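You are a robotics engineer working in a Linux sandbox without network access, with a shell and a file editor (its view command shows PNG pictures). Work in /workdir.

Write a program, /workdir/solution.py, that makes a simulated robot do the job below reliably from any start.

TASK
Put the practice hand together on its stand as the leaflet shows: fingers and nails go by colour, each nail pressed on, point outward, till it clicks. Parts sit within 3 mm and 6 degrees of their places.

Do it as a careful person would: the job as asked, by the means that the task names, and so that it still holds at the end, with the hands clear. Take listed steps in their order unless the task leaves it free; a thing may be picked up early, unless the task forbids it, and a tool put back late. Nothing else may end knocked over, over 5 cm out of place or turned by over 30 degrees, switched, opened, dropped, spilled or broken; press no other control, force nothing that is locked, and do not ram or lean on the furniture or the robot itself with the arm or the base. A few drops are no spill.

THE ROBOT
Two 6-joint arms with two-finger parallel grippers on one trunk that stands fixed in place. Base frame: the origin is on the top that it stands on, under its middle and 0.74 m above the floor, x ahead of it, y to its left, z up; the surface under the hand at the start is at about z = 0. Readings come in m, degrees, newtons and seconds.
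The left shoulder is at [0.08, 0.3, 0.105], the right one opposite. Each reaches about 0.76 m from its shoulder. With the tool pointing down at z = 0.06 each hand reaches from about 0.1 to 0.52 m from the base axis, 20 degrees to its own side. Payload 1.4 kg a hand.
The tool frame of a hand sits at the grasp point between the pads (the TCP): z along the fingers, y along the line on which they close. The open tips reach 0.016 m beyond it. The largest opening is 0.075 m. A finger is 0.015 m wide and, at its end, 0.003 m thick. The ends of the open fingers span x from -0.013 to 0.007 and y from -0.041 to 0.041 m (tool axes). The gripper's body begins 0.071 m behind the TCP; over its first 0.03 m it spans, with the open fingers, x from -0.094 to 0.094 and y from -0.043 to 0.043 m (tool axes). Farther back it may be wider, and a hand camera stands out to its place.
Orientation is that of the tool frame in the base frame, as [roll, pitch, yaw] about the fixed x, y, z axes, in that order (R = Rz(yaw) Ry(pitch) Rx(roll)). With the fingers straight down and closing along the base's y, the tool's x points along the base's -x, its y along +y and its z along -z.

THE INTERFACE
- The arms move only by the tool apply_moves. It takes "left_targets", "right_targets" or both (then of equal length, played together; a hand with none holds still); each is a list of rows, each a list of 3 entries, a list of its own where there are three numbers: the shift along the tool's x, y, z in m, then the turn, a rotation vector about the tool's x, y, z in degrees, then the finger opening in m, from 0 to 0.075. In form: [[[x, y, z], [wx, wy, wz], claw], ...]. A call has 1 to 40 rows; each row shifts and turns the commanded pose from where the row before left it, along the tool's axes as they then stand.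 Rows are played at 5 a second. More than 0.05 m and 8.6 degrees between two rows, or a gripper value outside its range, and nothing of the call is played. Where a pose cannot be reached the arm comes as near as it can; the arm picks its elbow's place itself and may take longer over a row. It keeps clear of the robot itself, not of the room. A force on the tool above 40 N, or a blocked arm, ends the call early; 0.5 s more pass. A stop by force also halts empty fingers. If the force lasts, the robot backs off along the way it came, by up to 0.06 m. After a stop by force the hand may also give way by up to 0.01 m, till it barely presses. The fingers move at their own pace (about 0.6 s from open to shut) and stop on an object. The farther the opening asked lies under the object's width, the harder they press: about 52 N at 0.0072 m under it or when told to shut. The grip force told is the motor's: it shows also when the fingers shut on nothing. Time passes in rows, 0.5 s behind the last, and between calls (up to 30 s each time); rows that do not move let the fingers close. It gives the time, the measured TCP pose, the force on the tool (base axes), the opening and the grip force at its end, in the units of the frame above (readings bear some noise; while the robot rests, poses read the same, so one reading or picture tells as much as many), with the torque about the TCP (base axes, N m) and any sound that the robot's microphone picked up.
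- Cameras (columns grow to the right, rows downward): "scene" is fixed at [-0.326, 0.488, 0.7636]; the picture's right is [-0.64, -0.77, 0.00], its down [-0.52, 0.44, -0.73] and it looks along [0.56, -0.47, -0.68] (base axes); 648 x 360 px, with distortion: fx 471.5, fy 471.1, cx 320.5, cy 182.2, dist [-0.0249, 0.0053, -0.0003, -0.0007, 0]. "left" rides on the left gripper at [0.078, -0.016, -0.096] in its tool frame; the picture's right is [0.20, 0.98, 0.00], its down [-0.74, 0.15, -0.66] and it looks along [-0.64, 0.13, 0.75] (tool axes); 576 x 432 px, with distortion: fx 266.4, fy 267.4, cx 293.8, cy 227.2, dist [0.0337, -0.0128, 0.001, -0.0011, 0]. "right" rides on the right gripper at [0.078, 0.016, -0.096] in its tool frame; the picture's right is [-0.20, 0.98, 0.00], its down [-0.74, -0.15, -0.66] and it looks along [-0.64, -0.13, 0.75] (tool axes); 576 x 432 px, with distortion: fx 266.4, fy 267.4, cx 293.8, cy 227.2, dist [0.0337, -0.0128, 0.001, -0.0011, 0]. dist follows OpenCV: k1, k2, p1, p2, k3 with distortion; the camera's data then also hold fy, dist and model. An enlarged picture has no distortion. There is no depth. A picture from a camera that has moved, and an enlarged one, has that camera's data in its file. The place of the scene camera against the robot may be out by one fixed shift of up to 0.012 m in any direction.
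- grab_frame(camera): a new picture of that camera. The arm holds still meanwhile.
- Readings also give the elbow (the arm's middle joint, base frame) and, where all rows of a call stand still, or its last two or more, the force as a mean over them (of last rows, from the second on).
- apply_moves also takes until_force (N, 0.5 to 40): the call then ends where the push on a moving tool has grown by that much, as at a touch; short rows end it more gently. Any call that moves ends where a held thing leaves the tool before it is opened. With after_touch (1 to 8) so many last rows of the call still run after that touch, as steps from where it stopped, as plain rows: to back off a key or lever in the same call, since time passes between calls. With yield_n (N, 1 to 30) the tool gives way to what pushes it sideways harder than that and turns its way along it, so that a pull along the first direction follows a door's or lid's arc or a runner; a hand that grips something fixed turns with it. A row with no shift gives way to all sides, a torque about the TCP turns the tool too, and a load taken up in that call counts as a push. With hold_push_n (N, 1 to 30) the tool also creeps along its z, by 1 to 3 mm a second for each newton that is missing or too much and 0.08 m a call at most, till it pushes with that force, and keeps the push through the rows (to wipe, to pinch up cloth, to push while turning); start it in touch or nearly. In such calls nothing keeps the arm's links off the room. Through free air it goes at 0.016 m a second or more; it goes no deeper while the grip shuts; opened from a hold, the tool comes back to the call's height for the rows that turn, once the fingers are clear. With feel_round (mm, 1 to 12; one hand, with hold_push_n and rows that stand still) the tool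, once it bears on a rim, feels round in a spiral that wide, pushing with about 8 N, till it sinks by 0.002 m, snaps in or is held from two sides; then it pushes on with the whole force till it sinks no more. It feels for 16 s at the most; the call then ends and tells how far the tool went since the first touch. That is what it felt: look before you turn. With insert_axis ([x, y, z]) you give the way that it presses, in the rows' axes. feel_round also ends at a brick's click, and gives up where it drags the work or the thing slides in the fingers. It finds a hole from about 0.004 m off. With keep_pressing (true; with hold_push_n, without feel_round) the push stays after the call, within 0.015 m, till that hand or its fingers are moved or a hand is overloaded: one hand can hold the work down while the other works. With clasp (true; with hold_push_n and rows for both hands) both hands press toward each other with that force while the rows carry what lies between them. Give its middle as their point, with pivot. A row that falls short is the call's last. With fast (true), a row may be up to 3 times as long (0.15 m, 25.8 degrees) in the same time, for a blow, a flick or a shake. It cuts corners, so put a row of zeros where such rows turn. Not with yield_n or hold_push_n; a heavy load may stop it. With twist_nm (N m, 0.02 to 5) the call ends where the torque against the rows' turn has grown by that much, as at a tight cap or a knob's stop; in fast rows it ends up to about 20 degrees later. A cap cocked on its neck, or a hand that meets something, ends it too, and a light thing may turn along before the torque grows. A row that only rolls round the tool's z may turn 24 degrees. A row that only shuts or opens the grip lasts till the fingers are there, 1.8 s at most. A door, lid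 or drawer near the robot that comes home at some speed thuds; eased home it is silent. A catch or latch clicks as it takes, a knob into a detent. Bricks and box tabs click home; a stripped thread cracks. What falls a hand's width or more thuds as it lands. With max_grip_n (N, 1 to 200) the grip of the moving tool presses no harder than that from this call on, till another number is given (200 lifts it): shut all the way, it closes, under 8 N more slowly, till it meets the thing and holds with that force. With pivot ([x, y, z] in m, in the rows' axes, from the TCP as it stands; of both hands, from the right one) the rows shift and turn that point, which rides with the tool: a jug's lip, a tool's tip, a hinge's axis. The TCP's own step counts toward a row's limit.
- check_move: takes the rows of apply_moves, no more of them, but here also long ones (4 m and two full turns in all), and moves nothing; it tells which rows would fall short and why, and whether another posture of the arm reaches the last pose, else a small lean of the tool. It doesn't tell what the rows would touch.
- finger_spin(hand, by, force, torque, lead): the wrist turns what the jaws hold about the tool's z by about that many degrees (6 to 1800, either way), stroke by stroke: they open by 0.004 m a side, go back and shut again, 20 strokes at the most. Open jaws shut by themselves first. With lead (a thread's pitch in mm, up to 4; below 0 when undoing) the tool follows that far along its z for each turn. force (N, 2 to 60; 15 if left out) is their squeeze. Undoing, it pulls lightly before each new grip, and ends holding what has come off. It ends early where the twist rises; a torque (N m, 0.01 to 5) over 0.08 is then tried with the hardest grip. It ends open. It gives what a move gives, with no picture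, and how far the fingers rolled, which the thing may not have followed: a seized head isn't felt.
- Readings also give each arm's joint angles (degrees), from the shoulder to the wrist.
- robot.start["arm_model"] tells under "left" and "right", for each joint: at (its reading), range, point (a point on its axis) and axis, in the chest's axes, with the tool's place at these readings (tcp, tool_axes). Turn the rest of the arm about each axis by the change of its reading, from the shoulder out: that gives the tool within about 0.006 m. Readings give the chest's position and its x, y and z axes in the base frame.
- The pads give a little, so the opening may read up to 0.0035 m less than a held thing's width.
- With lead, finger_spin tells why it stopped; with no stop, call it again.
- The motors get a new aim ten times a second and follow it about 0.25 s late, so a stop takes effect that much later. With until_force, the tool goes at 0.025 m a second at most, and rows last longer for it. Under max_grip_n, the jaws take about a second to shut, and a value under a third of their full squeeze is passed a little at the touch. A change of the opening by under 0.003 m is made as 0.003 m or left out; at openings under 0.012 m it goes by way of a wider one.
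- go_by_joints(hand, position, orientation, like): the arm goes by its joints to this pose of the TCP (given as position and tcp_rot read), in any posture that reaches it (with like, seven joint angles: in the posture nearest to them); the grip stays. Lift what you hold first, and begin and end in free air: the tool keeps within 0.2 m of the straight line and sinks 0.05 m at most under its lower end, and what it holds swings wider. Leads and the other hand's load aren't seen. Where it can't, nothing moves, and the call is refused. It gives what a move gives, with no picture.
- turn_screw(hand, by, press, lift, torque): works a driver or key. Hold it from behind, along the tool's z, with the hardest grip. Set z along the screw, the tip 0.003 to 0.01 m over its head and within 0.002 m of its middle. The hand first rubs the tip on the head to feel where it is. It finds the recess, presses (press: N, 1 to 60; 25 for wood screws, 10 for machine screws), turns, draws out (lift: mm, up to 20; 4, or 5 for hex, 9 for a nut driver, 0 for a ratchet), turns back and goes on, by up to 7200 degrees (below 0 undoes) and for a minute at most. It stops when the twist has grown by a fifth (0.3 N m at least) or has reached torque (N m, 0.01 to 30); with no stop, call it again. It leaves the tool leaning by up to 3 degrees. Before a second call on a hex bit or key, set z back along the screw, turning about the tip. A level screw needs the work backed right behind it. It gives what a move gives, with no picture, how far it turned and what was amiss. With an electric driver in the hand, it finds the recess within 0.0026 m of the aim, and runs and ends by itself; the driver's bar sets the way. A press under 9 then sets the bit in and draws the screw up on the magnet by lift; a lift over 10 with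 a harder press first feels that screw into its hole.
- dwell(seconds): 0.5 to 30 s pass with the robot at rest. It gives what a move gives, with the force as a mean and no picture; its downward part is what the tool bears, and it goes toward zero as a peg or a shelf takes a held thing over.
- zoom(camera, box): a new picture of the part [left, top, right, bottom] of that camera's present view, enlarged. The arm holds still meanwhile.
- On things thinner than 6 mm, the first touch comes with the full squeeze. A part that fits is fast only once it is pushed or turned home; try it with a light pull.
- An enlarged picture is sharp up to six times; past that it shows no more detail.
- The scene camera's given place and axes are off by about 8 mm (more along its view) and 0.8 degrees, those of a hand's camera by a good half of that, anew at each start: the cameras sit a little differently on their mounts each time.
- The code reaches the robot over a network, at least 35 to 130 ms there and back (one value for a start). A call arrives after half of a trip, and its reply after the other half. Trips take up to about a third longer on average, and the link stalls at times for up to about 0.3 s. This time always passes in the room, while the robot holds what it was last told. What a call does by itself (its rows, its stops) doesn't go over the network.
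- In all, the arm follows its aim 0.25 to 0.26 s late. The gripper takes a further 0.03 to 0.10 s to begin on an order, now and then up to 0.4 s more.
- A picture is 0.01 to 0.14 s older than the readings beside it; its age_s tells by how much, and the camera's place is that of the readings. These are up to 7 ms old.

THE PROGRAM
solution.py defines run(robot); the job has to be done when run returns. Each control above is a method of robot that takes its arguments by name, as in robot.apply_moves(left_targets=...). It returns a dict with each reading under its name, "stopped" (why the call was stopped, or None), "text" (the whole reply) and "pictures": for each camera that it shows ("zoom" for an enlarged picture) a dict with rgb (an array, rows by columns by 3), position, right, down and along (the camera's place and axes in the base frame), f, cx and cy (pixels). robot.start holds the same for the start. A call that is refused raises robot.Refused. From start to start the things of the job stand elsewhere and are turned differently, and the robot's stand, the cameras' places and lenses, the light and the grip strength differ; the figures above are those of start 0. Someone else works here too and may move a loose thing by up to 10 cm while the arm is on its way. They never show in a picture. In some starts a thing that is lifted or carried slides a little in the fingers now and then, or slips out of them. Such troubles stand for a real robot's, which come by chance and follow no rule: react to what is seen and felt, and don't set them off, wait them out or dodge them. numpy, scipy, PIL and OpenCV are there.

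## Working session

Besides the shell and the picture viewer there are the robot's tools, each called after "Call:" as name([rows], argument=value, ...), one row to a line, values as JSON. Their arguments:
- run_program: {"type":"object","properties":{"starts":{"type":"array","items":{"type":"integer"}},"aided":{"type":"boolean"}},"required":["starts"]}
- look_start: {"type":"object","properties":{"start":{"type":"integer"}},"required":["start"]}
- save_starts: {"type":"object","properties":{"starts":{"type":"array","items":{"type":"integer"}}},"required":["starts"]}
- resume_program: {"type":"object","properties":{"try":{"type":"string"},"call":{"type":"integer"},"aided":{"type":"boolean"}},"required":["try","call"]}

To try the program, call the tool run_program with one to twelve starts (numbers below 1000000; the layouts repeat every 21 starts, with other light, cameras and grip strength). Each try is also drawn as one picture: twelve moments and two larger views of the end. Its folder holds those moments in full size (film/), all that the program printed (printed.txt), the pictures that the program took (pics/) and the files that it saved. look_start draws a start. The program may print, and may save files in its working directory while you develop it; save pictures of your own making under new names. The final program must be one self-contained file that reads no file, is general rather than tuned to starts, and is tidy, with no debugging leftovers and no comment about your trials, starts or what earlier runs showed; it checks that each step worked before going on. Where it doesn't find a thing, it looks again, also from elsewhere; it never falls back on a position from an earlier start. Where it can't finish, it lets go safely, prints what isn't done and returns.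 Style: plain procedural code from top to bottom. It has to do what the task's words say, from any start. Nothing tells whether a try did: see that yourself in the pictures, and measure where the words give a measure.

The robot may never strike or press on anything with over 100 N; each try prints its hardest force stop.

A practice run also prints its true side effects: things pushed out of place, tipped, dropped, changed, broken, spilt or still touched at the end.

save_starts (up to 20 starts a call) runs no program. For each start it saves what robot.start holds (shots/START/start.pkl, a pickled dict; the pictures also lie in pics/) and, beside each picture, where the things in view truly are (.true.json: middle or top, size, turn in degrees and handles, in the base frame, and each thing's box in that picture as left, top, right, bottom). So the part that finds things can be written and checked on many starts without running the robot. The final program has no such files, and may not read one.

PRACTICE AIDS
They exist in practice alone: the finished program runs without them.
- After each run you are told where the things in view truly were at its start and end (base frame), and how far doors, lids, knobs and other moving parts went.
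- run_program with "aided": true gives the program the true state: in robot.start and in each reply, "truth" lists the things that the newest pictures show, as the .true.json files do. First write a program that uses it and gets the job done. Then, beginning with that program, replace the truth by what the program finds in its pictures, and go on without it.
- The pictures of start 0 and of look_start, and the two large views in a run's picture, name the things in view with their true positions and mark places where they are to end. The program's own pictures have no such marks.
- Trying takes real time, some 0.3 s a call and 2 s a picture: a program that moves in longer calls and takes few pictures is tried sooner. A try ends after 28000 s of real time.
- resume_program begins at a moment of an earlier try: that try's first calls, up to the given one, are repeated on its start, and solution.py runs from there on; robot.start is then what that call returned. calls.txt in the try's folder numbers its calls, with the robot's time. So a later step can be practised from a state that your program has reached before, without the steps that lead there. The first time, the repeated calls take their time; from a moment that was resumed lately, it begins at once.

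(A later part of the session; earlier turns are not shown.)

```bash
cd /workdir && cat src/85_handling.py src/86_helping.py
```

```text
# ---------------------------------------------------------------- handling

def reaches(arm, tool):
    return joint_room(readings_for(arm, tool)) > -JOINT_RESERVE / 2


def come_over(job, arm, body, tool):
    """Travel to above a tool pose for a part, as far back as the arm can reach."""
    park(job, other_arm(job, arm))
    low = raised(tool, HANDLING[body.kind].rise)
    stands = [each for each in (raised(low, 0.025), low @ shift(z=-0.025)) if reaches(arm, each)]
    travel(job, arm, path_through(arm, (stands + [low])[:1])[0])


def rise(job, arm, height):
    """Lift the tool straight up, or draw it back where the arm cannot reach that."""
    tool = tool_pose(arm)
    ways = [raised(tool, height), raised(tool @ shift(z=-height / 2), height / 2), tool @ shift(z=-height)]
    for way in [each for each in ways if reaches(arm, each)][:1]:
        glide(job, arm, way, 0.008)


def expect(job, arm, body):
    """Look at a thing that the next move depends on."""
    if not look_at(job, arm.camera, body):
        body.seen = False
        raise Setback(f"the {body.name} is not where it was")


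def check_load(job, arm):
    """Measure how a part lies in the jaws, where it may have slid or swung."""
    body = arm.load
    for slide in (1, 4):
        loosen(job, body, slide * spread(0.8, 0.05, 0.8, 0.6, 3, 0.3), PAD)
        if look_at(job, arm.camera, body):
            return True
    return False


def take_hold(job, arm, body, width):
    """Shut the jaws on a part that lies between them and is about so wide there."""
    set_opening(job, arm, 0.0, HANDLING[body.kind].squeeze)
    say('shut', arm.opening * 1000, tr(body))
    if not 0.7 * width - 2 * MM < arm.opening < width + 4 * MM:
        body.seen = False
        raise Setback(f"the jaws missed the {body.name}")
    arm.width, body.seated = arm.opening, False
    attach(job, body, arm, spread(0.8, 0.5, 0.8, 6, 3, 3))
    middle = carry(inverse(body.pose), [PAD])[0] * (0, 1, 0) + middle_of(body) * (0, 0, 1)
    body.pose = shift(y=-carry(body.pose, [middle])[0, Y]) @ body.pose
    if body.kind == "palm":
        body.shape = palm_shape(arm.opening / MM)


def reach_down(job, arm, body, grasp, opening, short):
    """Bring the jaws by eye to a pose in a part's frame, but for the last short way down."""
    arm.grip = opening
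    come_over(job, arm, body, body.pose @ grasp)
    expect(job, arm, body)
    glide(job, arm, raised(body.pose @ grasp, HANDLING[body.kind].rise))
    look_at(job, arm.camera, body)
    glide(job, arm, raised(body.pose @ grasp, short + MM), 0.006)
    home_in(job, arm, PAD, carry(body.pose @ grasp, [PAD])[0] + short * UP, 0.5 * MM if body.kind == "nail" else MM)


def pick(job, arm, body, grasp, width):
    reach_down(job, arm, body, grasp, opening_for(width), 0)
    take_hold(job, arm, body, width)
    rise(job, arm, HANDLING[body.kind].rise)
    check_load(job, arm)


def let_go(job, arm):
    """Open the jaws, rise clear of the part and see how it lies."""
    body = arm.load
    set_opening(job, arm, min(arm.width + (0.02 if body.kind == "palm" else 0.009), WIDE_OPEN))
    detach(job, arm, np.zeros(6))
    loosen(job, body, spread(1, 1, 2, 4, 4, 3), spot_at(arm, PAD))
    review(job, arm, body)


def review(job, arm, body):
    """Rise clear of a part that was worked on, and look at it."""
    rise(job, arm, HANDLING[body.kind].rise)
    set_opening(job, arm, max(arm.grip, 0.05))
    body.seen = look_at(job, arm.camera, body)
    if body.seen:
        body.seated = in_seat(body)
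        say('review', body.name, mmdeg(offset_of(body)), toff(body))
        settle(job, body)


def put_down(job, arm, spot):
    body = arm.load
    come_over(job, arm, body, spot @ inverse(body.pose))
    check_load(job, arm)
    glide(job, arm, raised(spot @ inverse(body.pose), 0.01))
    glide(job, arm, spot @ inverse(body.pose), 0.003, free=False)
    let_go(job, arm)


def lower_load(job, arm):
    """Set the load down on whatever lies straight below it."""
    points = np.vstack([corners_of(arm.load), carry(tool_pose(arm), jaw_points(arm.opening))])
    drop = (points[:, Z] - survey_room(job).jaws[cells_of(points, FINE)]).min() - 3 * MM
    rise(job, arm, -drop)
    let_go(job, arm)


def share_in_view(job, arm, q, body):
    """What share of a body's marks, the sharp ones counting most, an arm's camera would see at joint angles."""
    present, arm.q = arm.q, q
    view = Record(**{**vars(arm.camera), "pose": place_of(arm.camera)})
    line = outline(job, view, body, inverse(view.pose) @ body.pose)
    arm.q = present
    return np.sum(line.noise ** -2.0) / sum(part.count * part.noise ** -2 for part in body.shape.marks)


def approach_seat(job, arm, seat):
    """Come over a seat, on the way looking at its parent from a place where the load does not hide it."""
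    body = arm.load
    park(job, other_arm(job, arm))
    loosen(job, body.parent, spread(0.7, 0.7, 0, 0, 0, 0.4))
    steps = job.random.uniform(-1, 1, (400, 6)) * spread(110, 110, 20, 15, 15, 20) * np.linspace(0, 1, 400)[:, None] ** 0.6
    q = readings_for(arm, raised(nudged(place_of(body.parent) @ seat @ inverse(body.pose), steps), 0.05))
    usable = joint_room(q) > 0
    usable[usable] = travel_gaps(job, survey_room(job), arm, q[usable])[0] > 0.012
    tried = np.flatnonzero(usable)[::usable.sum() // 50 + 1]
    if len(tried):
        shares = np.array([share_in_view(job, arm, q[k], body.parent) for k in tried])
        best = tried[np.argmax(np.sqrt(np.minimum(shares, 0.5)) - 2 * length(steps[tried, :3]) - 0.2 * length(steps[tried, 3:]))]
        say('peek', body.name, '%.2f' % shares[0], 'best %.0f' % (1000 * length(steps[best, :3])), '%.2f' % shares[tried == best][0])
        travel(job, arm, q[best])
        expect(job, arm, body.parent)
    come_over(job, arm, body, place_of(body.parent) @ seat @ inverse(body.pose))


def aim_at_seat(job, arm, seat):
    """Bring the held part from above its parent to just over a seat on it, by eye."""
    body = arm.load
    handling = HANDLING[body.kind]

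    def goal():
        return place_of(body.parent) @ seat

    glide(job, arm, raised(goal() @ inverse(body.pose), handling.rise))
    check_load(job, arm)
    look_at(job, arm.camera, body.parent)
    glide(job, arm, raised(goal() @ inverse(body.pose), handling.hover + MM), 0.006)
    for again in (True, False):
        key, drop = carry(body.pose, [handling.key])[0], 2.5 * MM
        home_in(job, arm, key, carry(raised(goal(), handling.hover - drop), [handling.key])[0], 0.25 * MM, drop)
        if again:
            look_at(job, arm.camera, body.parent)
    return key


def offset_of(body):
    """How far a part is shifted and turned from its seat, in the seat's axes."""
    key = shift(*HANDLING[body.kind].key)
    return step_between(key, inverse(seat_of(body)) @ place_of(body) @ key)


def in_seat(body):
    if body.parent is None or body.parent.pose is None or body.hand:
        return False
    offset = offset_of(body)
    return length(offset[:2]) < 4 * MM and offset[Z] < 6.5 * MM and length(offset[3:5]) < 14 * DEG


def set_in(job, arm, seat):
    """Lower the held palm onto its pins, or the held finger into its socket; where it sticks, try a little aside."""
    body = arm.load
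    for across, along in ((0, 0), (0, 0), (1.8, 0), (-1.8, 0), (0, 1.8), (0, -1.8)):
        key = aim_at_seat(job, arm, shift(across * MM, along * MM) @ seat)
        sink(job, arm, 6 * MM)
        glide(job, arm, raised(place_of(body.parent) @ seat @ inverse(body.pose), -MM), 0.003, free=False)
        press(job, arm, key, (3, 6))
        if body.kind == "finger":
            loosen(job, body, spread(1, 0.1, 1, 1, 5, 1), PAD)
            look_at(job, arm.camera, body)
        say('set in', across, along, mmdeg(offset_of(body)), toff(body))
        if offset_of(body)[Z] < 8 * MM:
            let_go(job, arm)
            return
        loosen(job, body.parent, spread(1, 1, 0, 0, 0, 0.5))
        glide(job, arm, raised(place_of(body.parent) @ seat @ inverse(body.pose), HANDLING[body.kind].rise), 0.006, free=False)
    raise Setback(f"the {body.name} did not go in")


def press_on(job, arm, seat):
    """Press the held nail's tab into its finger's slot, trying a little to each side if it stands on the rim."""
    body = arm.load
    for across, along in ((0, 0), (0, 0), (0.7, 0), (-0.7, 0), (0, 0.8), (0, -0.8)):
        key = aim_at_seat(job, arm, shift(across * MM, along * MM) @ seat)
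        sink(job, arm, 3 * MM)
        _, settled = press(job, arm, key, (3,))
        body.clicked, depth = press(job, arm, key, (6, 10, 14, 18, 22))
        say('pressed', across, along, body.clicked, 'settled %.1f depth %.1f' % (settled * 1000, depth * 1000), mmdeg(offset_of(body)), toff(body))
        if body.clicked or depth > 3 * MM:
            let_go(job, arm)
            return
        loosen(job, body.parent, spread(0.2, 0.2, 0.1, 0.3, 0.3, 0.5))
    raise Setback(f"the {body.name} did not go in")


def press_home(job, body):
    """Push a nail that stands in its slot down with the jaws' ends until it clicks."""
    arm, grasp = best_hold(job, body)
    reach_down(job, arm, body, raised(grasp, 7 * MM), 6 * MM, 3 * MM)
    sink(job, arm, 3 * MM)
    body.clicked, _ = press(job, arm, TIP, range(4, 37, 4))
    loosen(job, body, spread(0.5, 0.5, 3, 3, 3, 1))
    loosen(job, body.parent, spread(0.2, 0.2, 0.1, 0.3, 0.3, 1))
    review(job, arm, body)


def straighten(job, body):
    """Swivel a finger in its socket until it points the way it should."""
    arm, grasp = best_hold(job, body)
    reach_down(job, arm, body, grasp, opening_for(HANDLING["finger"].width), 0)
    look_at(job, arm.camera, body.parent)
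    take_hold(job, arm, body, HANDLING["finger"].width)
    check_load(job, arm)
    glide(job, arm, seat_of(body) @ inverse(body.pose), 0.003, free=False)
    home_in(job, arm, PAD, carry(seat_of(body) @ inverse(body.pose), [PAD])[0], 0.5 * MM)
    let_go(job, arm)


def deliver(job, plan, arm):
    """Seat the held part, or else put it down where a better grasp can take it."""
    body = arm.load
    grasp = inverse(body.pose)
    seating = seat_costs(plan.seat_room, arm, body, grasp[None], JOINT_RESERVE / 2)[:, 0]
    resting = strain(plan.room, arm, body, plan.spots @ grasp, JOINT_RESERVE / 2) + np.minimum(plan.lying, 50)
    resting += 2 * length(plan.spots[:, :3, 3] - place_of(body)[:3, 3])
    say('deliver', euler(grasp), 'seat', seating.min().round(1), 'rest', resting.min().round(1), plan.spots[resting.argmin(), :2, 3] * 1000)
    if not np.isfinite(min(seating.min(), resting.min())):
        lower_load(job, arm)
    elif resting.min() < seating.min() + 2 * arm.misses:
        put_down(job, arm, plan.spots[resting.argmin()])
    else:
        seat = seats_for(body)[0][seating.argmin()]
        arm.misses += 1
        approach_seat(job, arm, seat)
        (press_on if body.kind == "nail" else set_in)(job, arm, seat)
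    arm.misses = 0


# ---------------------------------------------------------------- parts that lie badly

def turn_over(job, plan, body):
    """Pick up a nail that lies on its back by its tab, and hand it to the other arm, which takes it as usual."""
    turns, tilts, leans = combinations((-90, 90), np.arange(-27, 28, 9), (-8, 0, 8))
    pinches = shift(0, TAB_MIDDLE * MM, -MM) @ spin(Y, np.pi) @ jaw_poses(turns * DEG, tilts * DEG, leans * DEG, 0.01)
    costs = np.array([strain(plan.room, arm, body, body.pose @ pinches) for arm in job.arms])
    giver, pinch = cheapest(job, costs + (tilts / 20) ** 2 + (leans / 16) ** 2, pinches)
    pick(job, giver, body, pinch, TAB_WIDTH * MM)
    hand_over(job, plan, giver)


def meeting(job, plan, giver, taker):
    """Where a held nail can change hands, low over the table, and the grasp by which it is then taken."""
    body, count = giver.load, 30000
    places = job.random.uniform((0.2, -0.12, 0.04), (0.5, 0.12, 0.12), (count, 3))
    poses = nudged(shift(*places.T), np.c_[0 * places, Rotation.random(count, random_state=job.random).as_rotvec()])
    q = readings_for(giver, poses @ np.array([inverse(body.pose), inverse(body.pose) @ shift(z=-STANDOFF)])[:, None])
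    usable = joint_room(q).min(0) > 6 * DEG
    usable[usable] = clearance(plan.room, giver, q[0, usable], 0.01, wide=True)[1] > 0.025
    poses = poses[usable]
    facing = (body.pose @ plan.grasps)[:, Z, Z]
    suits = (facing < np.cos(125 * DEG)) & (np.abs(plan.grasps[:, Z, Y]) < 0.01)
    grasps, costs = plan.grasps[suits], plan.held[job.arms.index(taker)][suits] + 2 * facing[suits]
    q = readings_for(taker, poses[:, None] @ np.array([grasps, grasps @ shift(z=-STANDOFF)])[:, None])
    usable = joint_room(q).min(0) > 6 * DEG
    usable[usable] = clearance(plan.room, taker, q[0, usable], 0.025, wide=True)[1] > 0.025
    costs = np.where(usable, costs + 25 * poses[:, None, Z, 3], np.inf)
    if not np.isfinite(costs).any():
        raise Setback("the hands cannot meet")
    pose, grasp = np.unravel_index(costs.argmin(), costs.shape)
    return poses[pose], grasps[grasp]


def hand_over(job, plan, giver):
    body, taker = giver.load, other_arm(job, giver)
    pose, grasp = meeting(job, plan, giver, taker)
    travel(job, giver, readings_for(giver, pose @ inverse(body.pose)))
    check_load(job, giver)
    taker.grip = opening_for(HANDLING["nail"].width)
    travel(job, taker, readings_for(taker, place_of(body) @ grasp @ shift(z=-STANDOFF)))
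    for back in (0.025, 0.001):
        expect(job, taker, body)
        glide(job, taker, place_of(body) @ grasp @ shift(z=-back), 0.006)
    look_at(job, taker.camera, body)
    home_in(job, taker, PAD, carry(place_of(body) @ grasp, [PAD])[0], 0.5 * MM)
    take_hold(job, taker, body, HANDLING["nail"].width)
    giver.load = None
    set_opening(job, giver, opening_for(TAB_WIDTH * MM))
    glide(job, giver, tool_pose(giver) @ shift(z=-STANDOFF), 0.006)
    check_load(job, taker)


def route_from(job, room, start):
    """Points along which the palm can slide over bare table until it is well within an arm's reach."""
    points, step = map_points(COARSE), round(COARSE / FINE)
    space = cv2.distanceTransform(((room.heights == 0) & job.table).astype(np.uint8), cv2.DIST_L2, 5)[::step, ::step] * FINE
    tolls = 1 + (np.maximum(0.13 - space, 0) / 0.012) ** 2
    away = np.min([length(points - arm.foot) for arm in job.arms], 0)
    arrival = 5 * tolls + 3000 * np.maximum(np.abs(away - 0.36) - 0.11, 0)
    moves = np.argwhere(disc(2.3)[1]) - 2
    costs = arrival
    for _ in range(40):
        options = np.array([np.roll(costs, -move, (0, 1)) + tolls * length(move) + 0.01 for move in moves])
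        costs = np.minimum(arrival, options.min(0))
    cells = [np.array(cells_of(start, COARSE))]
    while costs[tuple(cells[-1])] < arrival[tuple(cells[-1])] and len(cells) < 40:
        cells.append(cells[-1] + moves[options[:, cells[-1][0], cells[-1][1]].argmin()])
    return (np.array(cells) - cells[0]) * COARSE @ np.eye(2, 3)


def hook_tools(room, arm, points):
    """Tool poses that keep a corner of the shut jaws at points, as upright as the arm can for as many as it can."""
    turns, tilts, leans = combinations(np.arange(-120, 121, 15) * DEG, np.array([-35, -25, -15]) * DEG, np.arange(-60, 61, 5) * DEG)
    bearings = np.arctan2(*(points - arm.foot).T[[Y, X]])
    stances = spin(Z, turns) @ spin(X, leans) @ DOWN @ spin(Y, tilts) @ shift(*-CORNER)
    tools = (shift(*points.T) @ spin(Z, bearings))[:, None] @ stances
    q = readings_for(arm, np.stack([tools, raised(tools, 0.02)]))
    usable = joint_room(q).min(0) > 2 * DEG
    usable[usable] = clearance(room, arm, q[0, usable], 0.0)[0] > 6 * MM
    counts = np.cumprod(usable, 0).sum(0)
    costs = np.arccos(-stances[:, Z, Z]) + tilts - 0.1 * np.minimum(counts, 8) + 9 * (counts < 2)
    best = costs.argmin()
    return costs[best], tools[:counts[best], best]


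def drag(job, plan, body):
    """Hook a corner of the jaws into a hole of a palm that no grasp reaches, and draw it nearer."""
    route = route_from(job, plan.room, body.pose[:3, 3])[:9]
    hollows = [(0, y, PALM_TOP - 2) for y in HOLES] + [(x, y, PALM_TOP - 5) for x, y, _ in SOCKETS.values()]
    options = []
    for hollow in np.array(hollows) * MM:
        for arm in job.arms:
            cost, tools = hook_tools(plan.room, arm, carry(body.pose, [hollow]) + route)
            options.append((cost + 4 * length(hollow) + 0.1 * job.setbacks * job.random.uniform(), arm, hollow, tools))
    _, arm, hollow, tools = min(options, key=lambda option: option[0])
    if len(tools) < 2:
        raise Setback(f"the {body.name} is out of reach")
    say('drag', arm.side, hollow * 1000, len(tools), euler(tools[0]), joints_for(arm.base, tools[0]) / DEG, route[len(tools) - 1] * 1000)
    hold = inverse(body.pose) @ tools[0]
    reach_down(job, arm, body, hold, 0.0, 5 * MM)
    tools = body.pose @ hold @ inverse(tools[0]) @ tools
    sink(job, arm, 5 * MM)
    push(job, arm, [tool_pose(arm)] * 2, CORNER, -6 * UP)
    say('touch', mmdeg(step_between(tools[0], tool_pose(arm))), tr(body))
    for start, end in zip(tools, tools[1:]):
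        push(job, arm, line_between(start, end, 0.006), CORNER, 2 * unit((end - start)[:3, 3]) - 6 * UP)
        say('dragging', mmdeg(step_between(end, tool_pose(arm))), spot_at(arm, CORNER) * 1000, tr(body))
        if spot_at(arm, CORNER)[Z] < 8 * MM:
            break
    push(job, arm, [tool_pose(arm)] * 2, CORNER, 0 * UP)
    body.pose, body.seen = shift(*(spot_at(arm, CORNER) - carry(body.pose, [hollow])[0])[:2]) @ body.pose, False
    rise(job, arm, 0.03)
```

```bash
cd /workdir && cat src/90_job.py src/95_run.py ex.py hx.py sol_chain.py
```

```text
# ---------------------------------------------------------------- the job

def new_camera(job, name):
    picture = job.robot.start["pictures"][name]
    camera = new_body(job, name, "camera")
    camera.focal, camera.centre = picture["f"], np.array([picture["cx"], picture["cy"]])
    camera.size = np.array(picture["rgb"].shape[1::-1], float)
    camera.nominal = picture_pose(picture)
    return camera


def add_arm(job, side, foot):
    start = job.robot.start
    read, base = read_pose(start, side), shift(*foot, SHOULDER_HEIGHT)
    opening = float(np.clip(start[side + "_opening"], 0, WIDE_OPEN))
    q = joints_for(base, read)
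    arm = Record(side=side, foot=np.r_[foot, 0], base=base, q=q, aim=q, lags=np.outer((-1, 1), FRICTION_BAND),
                 play=np.zeros(6), errors=np.r_[np.zeros(12), USUAL_FOOTING], opening=opening, grip=opening,
                 slots=claim_slots(job, np.r_[BIAS_SPREAD, SLACK_SPREAD, FOOTING_SPREAD]), load=None, width=0.0, misses=0,
                 angles=start[side + "_joint angles"])
    job.arms.append(arm)
    arm.jaws = new_body(job, side + " jaws", "jaws")
    assume(job, arm.jaws, np.eye(4), np.zeros(6), arm)
    learn(job, job.trunk, arm.jaws, read, certainty(2.5, 2.5, 2.5, np.inf, np.inf, np.inf))
    arm.camera = new_camera(job, side)
    arm.camera.nominal = inverse(read) @ arm.camera.nominal
    assume(job, arm.camera, arm.camera.nominal, spread(5, 5, 5, 0.4, 0.4, 0.4), arm)


def new_job(robot):
    job = Record(robot=robot, covariance=np.zeros((0, 0)), bodies=[], arms=[], clicks=0, setbacks=0,
                 random=np.random.default_rng(0))
    job.known = np.ones(map_points(FINE).shape[:2], bool)
    job.trunk = new_body(job, "trunk", "trunk", trunk_shape())
    job.trunk.pose = np.eye(4)
    add_arm(job, "left", (0.06, 0.3))
    add_arm(job, "right", (0.06, -0.3))
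    job.scene = new_camera(job, "scene")
    assume(job, job.scene, job.scene.nominal, spread(10, 10, 10, 0.7, 0.7, 0.7))
    job.leaflet = new_body(job, "leaflet", "leaflet", leaflet_shape())
    job.stand = new_body(job, "stand", "stand", stand_shape())
    job.holder = new_body(job, "tip holder", "holder", holder_shape())
    job.palm = new_body(job, "palm", "palm", palm_shape())
    job.fingers = [new_body(job, colour + " finger", "finger", finger_shape(colour), colour) for colour in COLOURS]
    job.nails = [new_body(job, colour + " nail", "nail", nail_shape(colour), colour) for colour in COLOURS]
    job.palm.parent, job.palm.seat = job.stand, seat_on_stand()
    for finger, nail in zip(job.fingers, job.nails):
        finger.parent, finger.seat = job.palm, seat_on_palm(finger.colour)
        nail.parent, nail.seat = finger, seat_on_finger(nail.colour)
    job.parts = [job.palm] + job.fingers + job.nails
    return job



def advance(job, body):
    """Take the next step with a part. True once it is seen in its place."""
    for each in (body.parent, body):
        if not each.seen and not each.hand:
            find(job, each)
    offset = offset_of(body)
    body.seated = in_seat(body)
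    body.clicked &= body.seated
    say('advance', body.name, mmdeg(offset), 'seated', body.seated, 'clicked', body.clicked, tr(body))
    if body.seated and body.kind == "nail" and not body.clicked:
        press_home(job, body)
    elif body.seated and body.kind == "finger" and abs(offset[5]) > 2 * DEG:
        straighten(job, body)
    elif body.seated and (body.clicked or offset[Z] < 3 * MM):
        return True
    else:
        move(job, body)
    return False


def move(job, body):
    plan = plan_for(job, body)
    if not body.hand and body.pose[Z, Z] < -0.5 and body.kind == "nail":
        turn_over(job, plan, body)
    elif not body.hand:
        costs = pick_costs(job, plan, body, body.pose)
        if not np.isfinite(costs).any() and body.kind == "palm":
            drag(job, plan, body)
            return
        arm, grasp = cheapest(job, costs, plan.grasps)
        say('pick', arm.side, euler(grasp), 'cost %.1f' % costs.min())
        pick(job, arm, body, grasp, HANDLING[body.kind].width)
    elif (body.pose[Z, Z] > 0) and body.kind == "nail":
        hand_over(job, plan, body.hand)
    deliver(job, plan, body.hand)


def recover(job):
    """Free the hands from whatever they touch."""
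    for arm in job.arms:
        if tool_pose(arm)[Z, 3] < 0.08:
            if arm.load is None and arm.grip == 0:
                set_opening(job, arm, arm.opening + 8 * MM)
            rise(job, arm, 0.03)


def install(job, body):
    job.setbacks = 0
    for _ in range(14):
        try:
            if advance(job, body):
                return True
        except Setback as setback:
            say('SETBACK', setback)
            job.setbacks += 1
            try:
                recover(job)
            except Setback as setback:
                say('SETBACK', setback)
    return False
from hx import *
import hx,traceback
def begin(robot):
    job=new_job(Spy(robot))
    say('leaflet',H.truth['leaflet']['centre'],H.truth['leaflet']['yaw'])
    for a in job.arms:
        renew_aim(job,a);follow(job,a,sweep(a,a.q,np.r_[a.q[0],LOOKOUT[1:]]));calibrate_camera(job,a)
        pass_through(job,a,[PERCH,PERCH+(np.sign(a.foot[Y])*25*DEG,0,0,0,0,0)])
    snap(job,job.scene)
    say('leaflet',H.truth['leaflet']['centre'],H.truth['leaflet']['yaw'])
    for a in job.arms:snap(job,a.camera)
    for b in [job.leaflet,job.stand,job.holder]+job.parts:
        if tname(b) in H.truth:assume(job,b,tpose(b),spread(3,3,.3,.3,.3,2) if b.kind!='nail' else spread(3,3,1,3,3,3));b.seen=True
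    for n in job.nails:
        if H.truth[tname(n)]['tilt']!=24 or H.truth[tname(n)]['centre'][2]>.007:n.seen=False
    hull_table(job)
    for a in job.arms[::-1]:
        near=sorted(job.fingers,key=lambda b:abs(length(b.pose[:2,3]-a.foot[:2])-.33))[:2]
        tour(job,a,near+near+[job.stand])
    say('leaflet',H.truth['leaflet']['centre'],H.truth['leaflet']['yaw'])
    return job
def tour(job,a,bs,dist=.22):
    park(job,other_arm(job,a));used=[]
    for b in bs:
        d=take_vantage(job,a,corners_of(b),dist,used)
        if d is not None:used.append(d);look_at(job,a.camera,b)
def identify(job,a,b,n=3):
    o=H.truth[tname(b)];c=np.array(o['centre']);gs=[]
    for k,r in enumerate(rests_of(b)):
        for t in (0,np.pi):
            P=spin(Z,o['yaw']*DEG+t)@r;P[:3,3]=c;gs.append(Record(pose=P,score=0,tag='%d/%d'%(k,t)))
    used=[];save=H.save
    for k in range(n):
        d=take_vantage(job,a,c[None],.18,used,40*DEG);used+=[d]*(d is not None);assume(job,b,gs[0].pose,spread(3,3,3,10,10,10))
        v=view_of(job,a.camera,corners_of(b),.012);H.save=False;H.quiet=True
        try_guesses(job,v,b,gs,spread(2,2,2,8,8,8) if k==0 else spread(1.5,1.5,1.5,4,4,4));H.save=save;H.quiet=False
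        say('guesses',b.name,[(g.tag,round(g.score,2)) for g in gs[:5]])
        assume(job,b,gs[0].pose,spread(2,2,2,3,3,3));observe(job,v,b)
    say('identified',b.name,euler(b.pose),tr(b))
def find(job,b):
    if not hasattr(job.robot.r,'w'):snap(job,job.scene)
    a=min(job.arms,key=lambda a:abs(length(tpose(b)[:2,3]-a.foot[:2])-.33)+(a.load is not None));park(job,other_arm(job,a))
    if b.kind=='nail':identify(job,a,b,2)
    else:assume(job,b,tpose(b),spread(3,3,.3,.3,.3,2));tour(job,a,[b,b],.28)
    b.seen=True;b.seated=in_seat(b);settle(job,b)
hx.find=find
def do(job,parts):
    for b in parts:
        try:ok=install(job,b)
        except Exception:say('EXC',traceback.format_exc()[-900:]);return
        say('DONE' if ok else 'FAILED',b.name,toff(b));checkpoint(job)
        if not ok:return
"dev harness: the program's source plus logging"
import glob,os,sys,time,pickle
SRC=os.environ.get('SRC','/workdir/src')
exec(compile(''.join(open(f).read() for f in sorted(glob.glob(SRC+'/*.py'))),'/workdir/v/all.py','exec'),globals())
np.set_printoptions(precision=1,suppress=True,linewidth=200)
H=Record(calls=0,n=0,truth={},t=0,log=None,save=True,views=[],quiet=False,force=6,pull=2)
def say(*a):
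    if H.log is None:H.log=open('log.txt','w')
    print('[%.0f]'%H.t,*a,file=H.log,flush=True)
def mmdeg(v):return np.r_[v[:3]/MM,v[3:]/DEG]
class Spy:
    def __init__(s,r):s.r=r;s.start=r.start;s.Refused=r.Refused;s.note(r.start)
    def note(s,r):
        for o in r.get('truth') or []:H.truth[o['name']]=o
        H.t=r.get('t',H.t);return r
    def __getattr__(s,k):
        def f(**kw):
            H.calls+=1;r=s.note(getattr(s.r,k)(**kw))
            if r.get('stopped'):say('STOPPED',r['stopped'])
            for l in r['text'].split('\n'):
                if not l.startswith(('left_','right_','t:','chest','left joints allow','right joints allow')) and k not in('zoom','grab_frame') and l.strip() and l!=r.get('stopped'):say('TEXT',l[:200])
            return r
        return f
def overlay(job,view,body,pose,col=(0,255,255),im=None):
    if im is None:im=np.ascontiguousarray((255*view.image[:,:,::-1]**.75).astype(np.uint8))
    line=outline(job,view,body,pose)
    for u in project(view,carry(pose,line.points)):cv2.circle(im,tuple(int(round(x*8)) for x in u),9,col,-1,cv2.LINE_AA,3)
    return im
_fit=fit_outline
def fit_outline(job,view,body,expected,prior,start=None):
    f=_fit(job,view,body,expected,prior,start)
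    if H.quiet:return f
    H.n+=1
    if f:say('fit',H.n,view.camera.name,body.name,'m%.2f n%d s%.1f'%(f.match,f.count,f.surprise),mmdeg(step_between(view.pose@expected,view.pose@f.pose)))
    else:say('fit',H.n,view.camera.name,body.name,None)
    if H.save:
        im=overlay(job,view,body,expected,(255,0,0))
        if f:overlay(job,view,body,f.pose,im=im)
        cv2.imwrite('f%03d.jpg'%H.n,im)
        if f and H.save==2:pickle.dump(dict(image=(view.image*255+.5).astype(np.uint8),focal=view.focal,centre=view.centre,size=view.size,pose=view.pose,name=body.name,rel=f.pose,match=f.match,held=body.hand is not None),open('f%03d.pkl'%H.n,'wb'))
    return f
def snap(job,camera,points=None,margin=.02):
    v=take_view(job,camera) if points is None else view_of(job,camera,np.array(points),margin);H.n+=1
    cv2.imwrite('f%03d.jpg'%H.n,(255*v.image[:,:,::-1]**.75).astype(np.uint8));say('snap',H.n);return v
def tname(b):return {'stand':'hand stand','holder':'tip holder','palm':'practice palm','leaflet':'leaflet'}.get(b.kind) or b.colour+(' almond nail' if b.kind=='nail' else ' ball thumb' if b.colour=='red' else ' ball finger')
def tpose(b):
    o=H.truth[tname(b)];T=shift(*o['centre'])@spin(Z,o['yaw']*DEG)
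    if b.kind=='nail':return T@(spin(X,-o['tilt']*DEG) if o['tilt']<35 else spin(Y,o['tilt']*DEG))
    T=T@shift(z=-o['size'][2]/2)
    if b.kind=='palm':return T@shift(.0072,.0029)
    if b.kind=='finger':return T@shift(0,-o['size'][1]/2+.0064)
    return T
def tdiff(b):return mmdeg(step_between(tpose(b),place_of(b)))

def jump(job,arm,T):
    q=readings_for(arm,T);assert joint_room(q)>-.05,q/DEG
    return follow(job,arm,sweep(arm,arm.q,q))
def _pack(v,job):
    if isinstance(v,Record):
        for i,a in enumerate(job.arms):
            if v is a:return ('@arm',i)
        for i,b in enumerate(job.bodies):
            if v is b:return ('@body',i)
        return ('@rec',{k:_pack(x,job) for k,x in vars(v).items() if not callable(x)})
    if isinstance(v,list):return [_pack(x,job) for x in v]
    if isinstance(v,dict):return {k:_pack(x,job) for k,x in v.items() if k not in('pictures','arm_model')}
    return v
def _unpack(v,job):
    if isinstance(v,tuple) and len(v)==2 and isinstance(v[0],str) and v[0][:1]=='@':
        return job.arms[v[1]] if v[0]=='@arm' else job.bodies[v[1]] if v[0]=='@body' else Record(**_unpack(v[1],job))
    if isinstance(v,list):return [_unpack(x,job) for x in v]
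    if isinstance(v,dict):return {k:_unpack(x,job) for k,x in v.items()}
    return v
def checkpoint(job):
    d=lambda r,skip:{k:_pack(v,job) for k,v in vars(r).items() if k not in skip}
    pickle.dump(dict(job=d(job,('robot','bodies','arms')),arms=[d(a,()) for a in job.arms],bodies=[d(b,('shape',)) for b in job.bodies],truth=H.truth,n=H.n),open('ck%d.pkl'%H.calls,'wb'));say('CHECKPOINT',H.calls)
def restore(robot,path):
    s=pickle.load(open('/workdir/runs/'+path,'rb'))
    job=new_job(Record(start=pickle.load(open('/workdir/shots/0/start.pkl','rb'))));job.robot=robot and Spy(robot)
    for r,d in zip([job]+job.arms+job.bodies,[s['job']]+s['arms']+s['bodies']):vars(r).update(_unpack(d,job))
    H.truth=s['truth'];H.n=s['n'];H.calls=int(path.split('ck')[-1][:-4]);return job
def hull_table(job):
    pts=[corners_of(b) for b in job.parts+[job.stand,job.holder] if b.pose is not None]+[np.array([[.06,.4,0],[.06,-.4,0],[0,0,0]])]
    r,c=cells_of(np.vstack(pts),FINE);m=np.zeros(map_points(FINE).shape[:2],np.uint8)
    cv2.fillConvexPoly(m,cv2.convexHull(np.c_[c,r].astype(np.int32)),1);job.table=cv2.dilate(m,disc(25)[1])>0
def tr(b):
    o=H.truth[tname(b)];return 'T %s yaw %d tilt %d'%(np.array(o['centre'])*1000,o['yaw'],o['tilt'])
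def euler(P):return np.r_[P[:3,3]/MM,Rotation.from_matrix(P[:3,:3]).as_euler('ZXY',degrees=True)]
def toff(b):
    if b.parent is None:return ''
    o=H.truth[tname(b)];S=tpose(b.parent)@b.seat;P=tpose(b)
    return 'TRUE off %s tilt %d'%(mmdeg(step_between(np.eye(4),inverse(S)@P))[[0,1,2,5]],o['tilt'])
H.obs=[];_learn=learn;_note=note_joints
def learn(job,camera,body,seen,information):
    a=camera.hand
    if a is not None and camera.kind=='camera':H.obs.append(dict(side=a.side,q=a.q.copy(),play=a.play,ways=getattr(a,'ways',np.zeros(6)).copy(),name=body.name,kind=body.kind,seen=seen,info=information,held=body.hand is not None,n=H.n,t=H.t,load=a.load and a.load.name,
        true=tpose(body) if body.kind!='jaws' and tname(body) in H.truth else None,nominal=camera.nominal,mount=camera.pose.copy(),aim=a.aim.copy()))
    _learn(job,camera,body,seen,information)
def note_joints(job,arm,path):
    w=getattr(arm,'ways',np.zeros(6));b=arm.q
    for q in np.atleast_2d(path):w=np.clip(w+(q-b)/(.15*DEG),-1,1);b=q
    arm.ways=w;_note(job,arm,path)
def dump():pickle.dump(H.obs,open('obs.pkl','wb'))
import sys; sys.path.insert(0,'/workdir')
from ex import *
def run(robot):
    job=begin(robot);checkpoint(job)
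    do(job,job.parts)
```

```bash
cd /workdir && cat mock.py off.py sv1.py core.py lg.sh ed.py build.py; ls runs | tail -30; ls v | head -80
```

```text
"a kinematic stand-in for the robot, with perfect sight: smoke tests only"
from hx import *
import hx,off
_press=press
class Mock:
    class Refused(Exception):pass
    def __init__(s,n):
        s.w=off.offline(n,False);s.start=dict(s.w.robot.start);s.start['truth']=list(H.truth.values());s.t=0
        s.T={a.side:read_pose(s.start,a.side) for a in s.w.arms};s.open={'left':.075,'right':.075};s.held={};s.heard=''
        s.by={b.name:b for b in s.w.bodies}
        for b in s.w.parts:
            if b.kind=='nail' and 100>H.truth[tname(b)]['tilt']>35:b.pose=shift(*b.pose[:2,3])@spin(Z,heading(b.pose))@NAIL_AT_REST
        hx._fit=s.fit;H.save=False;hx.STIFFNESS=np.full(6,1e9);hx.press=lambda job,arm,spot,forces:(_press(job,arm,spot,forces)[0] or max(forces)>10,0)
    def arm(s,side):return s.w.arms[side=='right']
    def reply(s):
        r=dict(stopped=None,text='',t=s.t,heard=s.heard);s.heard=''
        for k,T in s.T.items():
            r[k+'_position']=T[:3,3];r[k+'_tcp_rot']=Rotation.from_matrix(T[:3,:3]).as_euler('xyz',degrees=True);r[k+'_opening']=s.open[k];r[k+'_joint angles']=[0]*7
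        for b in s.w.parts:
            o=H.truth[tname(b)];c=b.pose
            if b.kind!='nail':c=c@inverse(inverse(shift(*o['centre'])@spin(Z,o['yaw']*DEG))@tpose(b))
            o['centre']=list(c[:3,3]);o['yaw']=heading(c)/DEG
        return r
    def apply_moves(s,**kw):
        for side in s.T:
            rows=kw.get(side+'_targets',[]);assert len(rows)<=40,len(rows);a=s.arm(side)
            for d,w,g in rows:
                assert length(np.array(d))<=.05 and length(np.array(w))<=8.6 and 0<=g<=.075
                old=tool_pose(a);s.T[side]=s.T[side]@nudged(np.eye(4),np.r_[d,np.array(w)*DEG]);a.q=joints_for(a.base,s.T[side]);s.t+=.2
                assert np.isfinite(a.q).all();T=tool_pose(a)
                if side in s.held:
                    b,rel=s.held[side];b.pose=T@rel
                    if g>s.open[side]:
                        del s.held[side]
                        if s.held:s.open[side]=g;continue
                        e=step_between(b.parent.pose@b.seat,b.pose)
                        if length(e[:2])<.004:b.pose=b.parent.pose@b.seat;s.heard='snap'*(b.kind=='nail')
                        else:b.pose=shift(*b.pose[:2,3])@spin(Z,heading(b.pose))@rests_of(b)[0]
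                    else:continue
                p=carry(T,[PAD])
                if g<.002 and s.open[side]>.009 and s.open[side]<.07:
                    b=min(s.w.parts,key=lambda b:gap_to_shape(b,carry(inverse(b.pose),p))[0])
                    if gap_to_shape(b,carry(inverse(b.pose),p))[0]<.005:
                        s.held[side]=(b,inverse(T)@b.pose);s.open[side]=.002 if b.kind=='nail' and s.held[side][1][2,2]>0 else HANDLING[b.kind].width;continue
                if g<.002:
                    for b in s.w.parts:
                        if gap_to_shape(b,carry(inverse(b.pose)@old,[TIP]))[0]<.005:b.pose=shift(*(carry(T,[TIP])-carry(old,[TIP]))[0,:2])@b.pose
                s.open[side]=g
        return s.reply()
    def go_by_joints(s,hand,position,orientation,like):
        s.T[hand]=frame(Rotation.from_euler('xyz',orientation,degrees=True).as_matrix(),position);return s.reply()
    def zoom(s,camera,box):
        c=s.by[camera];P=c.nominal if camera=='scene' else s.T[camera]@c.nominal;k=c.size[0]/(box[2]-box[0]);r=s.reply()
        r['pictures']={'zoom':dict(rgb=np.zeros((int(c.size[1]),int(c.size[0]),3),np.uint8),position=P[:3,3],right=P[:3,0],down=P[:3,1],along=P[:3,2],f=c.focal*k,cx=(c.centre[0]-box[0])*k,cy=(c.centre[1]-box[1])*k)}
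        return r
    def fit(s,job,view,body,expected,prior,start=None):
        pose=inverse(place_of(s.by[view.camera.name]))@place_of(s.by[body.name]);n=len(outline(job,view,body,pose).points)
        if n<12:return None
        e=step_between(expected,pose)
        return Record(pose=pose,seen=pose,information=np.diag(1/spread(.2,.2,.5,.5,.5,.5)**2),surprise=min(np.sqrt(e@np.linalg.solve(prior,e)),3),match=1,count=n,quality=1-length(e[3:]))
if __name__=='__main__':
    import runpy;os.makedirs('/workdir/v/mock',exist_ok=True);os.chdir('/workdir/v/mock')
    for n in sys.argv[1:]:
        H.log=open('log%s.txt'%n,'w');H.calls=0;t=time.time();m=Mock(int(n));runpy.run_path('/workdir/solution.py')['run'](m)
        print(n,'calls',H.calls,'robot s %d'%m.t,'cpu %d'%(time.time()-t),''.join('+' if length(step_between(b.parent.pose@b.seat,b.pose))<1e-6 else '-' for b in m.w.parts),flush=True)
"offline jobs built from the saved starts and their truth"
from hx import *
import json,hx
def all_truth(lay):
    T={}
    for f in sorted(glob.glob('/workdir/shots/*/pics/000_*.true.json')):
        if int(f.split('/')[3])%21==lay:
            for o in json.load(open(f))['things']:T[o['name']]=o
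    extra='/workdir/v/truth%d.json'%lay
    if os.path.exists(extra):
        for o in json.load(open(extra)):T.setdefault(o['name'],o)
    return T
def offline(s,parked=True):
    job=new_job(Record(start=pickle.load(open(f'/workdir/shots/{s}/start.pkl','rb'))));H.truth=all_truth(s%21)
    for b in job.bodies:
        if b.shape is not None and b.kind!='trunk':
            if tname(b) in H.truth:assume(job,b,tpose(b),spread(1,1,1,1,1,1))
            else:print(s,'missing',b.name)
    if parked:
        for a in job.arms:a.q=a.aim=PERCH+(np.sign(a.foot[Y])*25*DEG,0,0,0,0,0)
    return job
from core import *
from mont import mont
HUE={'red':358,'yellow':46,'green':143,'blue':219,'purple':277}
def table_gain(imgs):
    px=np.concatenate([i[::3,::3].reshape(-1,3) for i in imgs]);px=px[(px.max(1)<.93)&(px[:,1]>.25)]
    c=np.log(px[:,[0,2]]/px[:,1:2]+1e-3);c=c[(c.sum(1)<-.17)&(c[:,0]<.03)&(c>-.5).all(1)]
    m=np.median(c,0)
    return np.exp(np.array([-.14-m[0],0,-.16-m[1]])).astype(np.float32),m
def classify(img):
    H,S,V=cv2.split(cv2.cvtColor(img,cv2.COLOR_RGB2HSV));out={}
    for c,h in HUE.items():
        dh=np.abs((H-h+180)%360-180)
        w,s={'red':(13,.5),'yellow':(11,.48),'green':(25,.38),'blue':(18,.45),'purple':(22,.35)}[c]
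        out[c]=(dh<w)&(S>s)&(V>.14)
    out['skin']=(np.abs(H-21)<11)&(S>.22)&(S<.68)&(V>.2)&~out['red']&~out['yellow']
    out['table']=(np.abs(H-112)<50)&(S>.06)&(S<.33)&(V>.15)
    return out
if __name__=='__main__':
    ims=[]
    for run in sorted(glob.glob('runs/011_start*')):
        V=views(run[5:],'survey,tile,scene0')
        for cam in ('scene','left','right'):
            g=[v for v in V if v.cam==cam];gain,m=table_gain([v.img for v in g]);print(run,cam,m)
            if cam=='scene':v=g[5]
            else:v=g[len(g)//2]
            if cam==('left' if '13' not in run else 'right'):continue
            M=classify(v.img*gain);o=(v.img*gain*120).astype(np.uint8)
            for c,col in dict(red=(255,0,0),yellow=(255,255,0),green=(0,255,0),blue=(0,80,255),purple=(255,0,255),skin=(255,190,160),table=(40,90,90)).items():o[M[c]]=col
            ims.append(o[:,:,::-1])
    mont(ims,'v/a.png',4,400)
import numpy as np, cv2, pickle, glob
from types import SimpleNamespace as Record
from scipy.spatial.transform import Rotation
from scipy.optimize import least_squares
np.set_printoptions(precision=4,suppress=True,linewidth=200)
def frame(R=np.eye(3),p=(0,0,0)):
    T=np.eye(4);T[:3,:3]=R;T[:3,3]=p;return T
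def inv(T):return frame(T[:3,:3].T,-T[:3,:3].T@T[:3,3])
def carry(T,P):return np.asarray(P,float)@T[:3,:3].T+T[:3,3]
def turn(w):return cv2.Rodrigues(np.asarray(w,float))[0]
def nudge(T,v):return T@frame(turn(v[3:]),v[:3])
def project(view,P):
    c=carry(inv(view.T),P);return c[...,:2]/c[...,2:]*view.f+view.c
def sample(img,uv):
    s=uv.shape[:-1];m=uv.reshape(-1,2).astype(np.float32);n=len(m);m=np.vstack([m,np.zeros((-n%256,2),np.float32)]).reshape(-1,256,2)
    o=cv2.remap(img,m,None,cv2.INTER_LINEAR,borderMode=cv2.BORDER_REPLICATE)
    return o.reshape((-1,)+img.shape[2:])[:n].reshape(s+img.shape[2:])
def edges(img,uv,n,reach):
    s=np.arange(-reach-1,reach+1.1,.5);t=n[:,::-1]*[1,-1]
    prof=sum(sample(img,uv[:,None]+k*t[:,None]+s[None,:,None]*n[:,None]) for k in (-1.5,0,1.5))/3
    g=prof[:,2:]-prof[:,:-2];s=s[1:-1]
    g=np.linalg.norm(g,axis=2) if g.ndim==3 else np.abs(g)
    i=np.clip(np.argmax(g*np.exp(-.5*(s/reach/.9)**2),1),1,len(s)-2);k=np.arange(len(uv))
    a,b,c=g[k,i-1],g[k,i],g[k,i+1]
    return s[i]+.25*np.clip((a-c)/np.minimum(a-2*b+c,-1e-6),-2,2),b
MOUNT={'left':frame(turn([-.5993,-.4878,1.304]),[.0783,-.0163,-.0958]),'right':frame(turn([-.5993,-.4878,1.304]),[.0783,.0163,-.0958])}
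_m=np.diag([1.,-1,1]);MOUNT['right'][:3,:3]=_m@MOUNT['left'][:3,:3]@np.diag([-1.,1,1])
def load(f):
    r=pickle.load(open(f,'rb'));p=r['pic'];rgb=p['rgb']
    if 'dist' in p:
        K=np.array([[p['f'],0,p['cx']],[0,p['fy'],p['cy']],[0,0,1]]);K2=K.copy();K2[1,1]=p['f'];rgb=cv2.undistort(rgb,K,p['dist'],None,K2)
    u,_,vt=np.linalg.svd(np.array([p['right'],p['down'],p['along']]).T)
    return Record(rgb=rgb,img=cv2.GaussianBlur(rgb.astype(np.float32)/255,(0,0),.7),f=p['f'],c=np.array([p['cx'],p['cy']]),T=frame(u@vt,p['position']),cam=r['cam'],read=r['read'],tag=r['tag'],truth=r['truth'],file=f)
def views(run,tag=None):
    fs=sorted(glob.glob(f'runs/{run}/rec_*.png'))
    return [load(f.rsplit('_',1)[0]+'.pkl') for f in fs if tag is None or f.rsplit('_',1)[1][:-4] in tag.split(',')]
def draw(view,pts,col=(0,255,255),im=None,k=2,gamma=.7):
    if im is None:im=cv2.resize((255*(view.rgb[:,:,::-1]/255.)**gamma).astype(np.uint8),None,fx=k,fy=k,interpolation=cv2.INTER_CUBIC)
    for u in np.reshape(pts,(-1,2)):
        if np.isfinite(u).all() and abs(u).max()<1e4:cv2.circle(im,(int(round((u[0]+.5)*k*8-4)),int(round((u[1]+.5)*k*8-4))),8,col,-1,cv2.LINE_AA,3)
    return im
#!/bin/bash
# short view of a log
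grep -av "] TRAILS\|] fit\|] snap\|dragging\|CHECKPOINT\|] guesses\|] shut\|leaflet \[" runs/$1/log.txt | cut -c1-${3:-150} | sed 's/seated False clicked False //' | sed -n "${2:-1,200}p"
def sub(name,*pairs):
    import glob
    p=name if '/' in name or name.endswith('.py') else glob.glob('/workdir/src/%s*.py'%name)[0]
    s=open(p).read()
    for a,b in zip(pairs[::2],pairs[1::2]):
        assert a in s,(p,a);s=s.replace(a,b)
    open(p,'w').write(s)
import glob,sys
s=''.join(open(f).read() for f in sorted(glob.glob('/workdir/src/*.py'))).rstrip()+'\n'
open('/workdir/v/all.py','w').write(s)
if len(sys.argv)>1:open(sys.argv[1],'w').write(s)
019_start19
020_start19
021_start19
022_start19
023_start19
024_start19
025_start2
025_start4
025_start7
026_start1
026_start13
026_start7
027_start1
027_start19
028_start1
029_start1
029_start19
030_start1
030_start19
030_start20
031_start1
031_start19
031_start20
032_start13
033_start1
033_start19
033_start20
034_start19
035_start1
035_start19
009_start20.pkl
009_start41.pkl
a.png
all.py
b.png
c.png
fing.pkl
lag.pkl
mock
mounts.pkl
nailsets.pkl
nailshape.pkl
o1.txt
o2.txt
p.txt
palm.pkl
r2f.txt
r2p.txt
scenes0.png
scenes1.png
scenes2.png
scenes3.png
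truth.txt
views31.pkl
```

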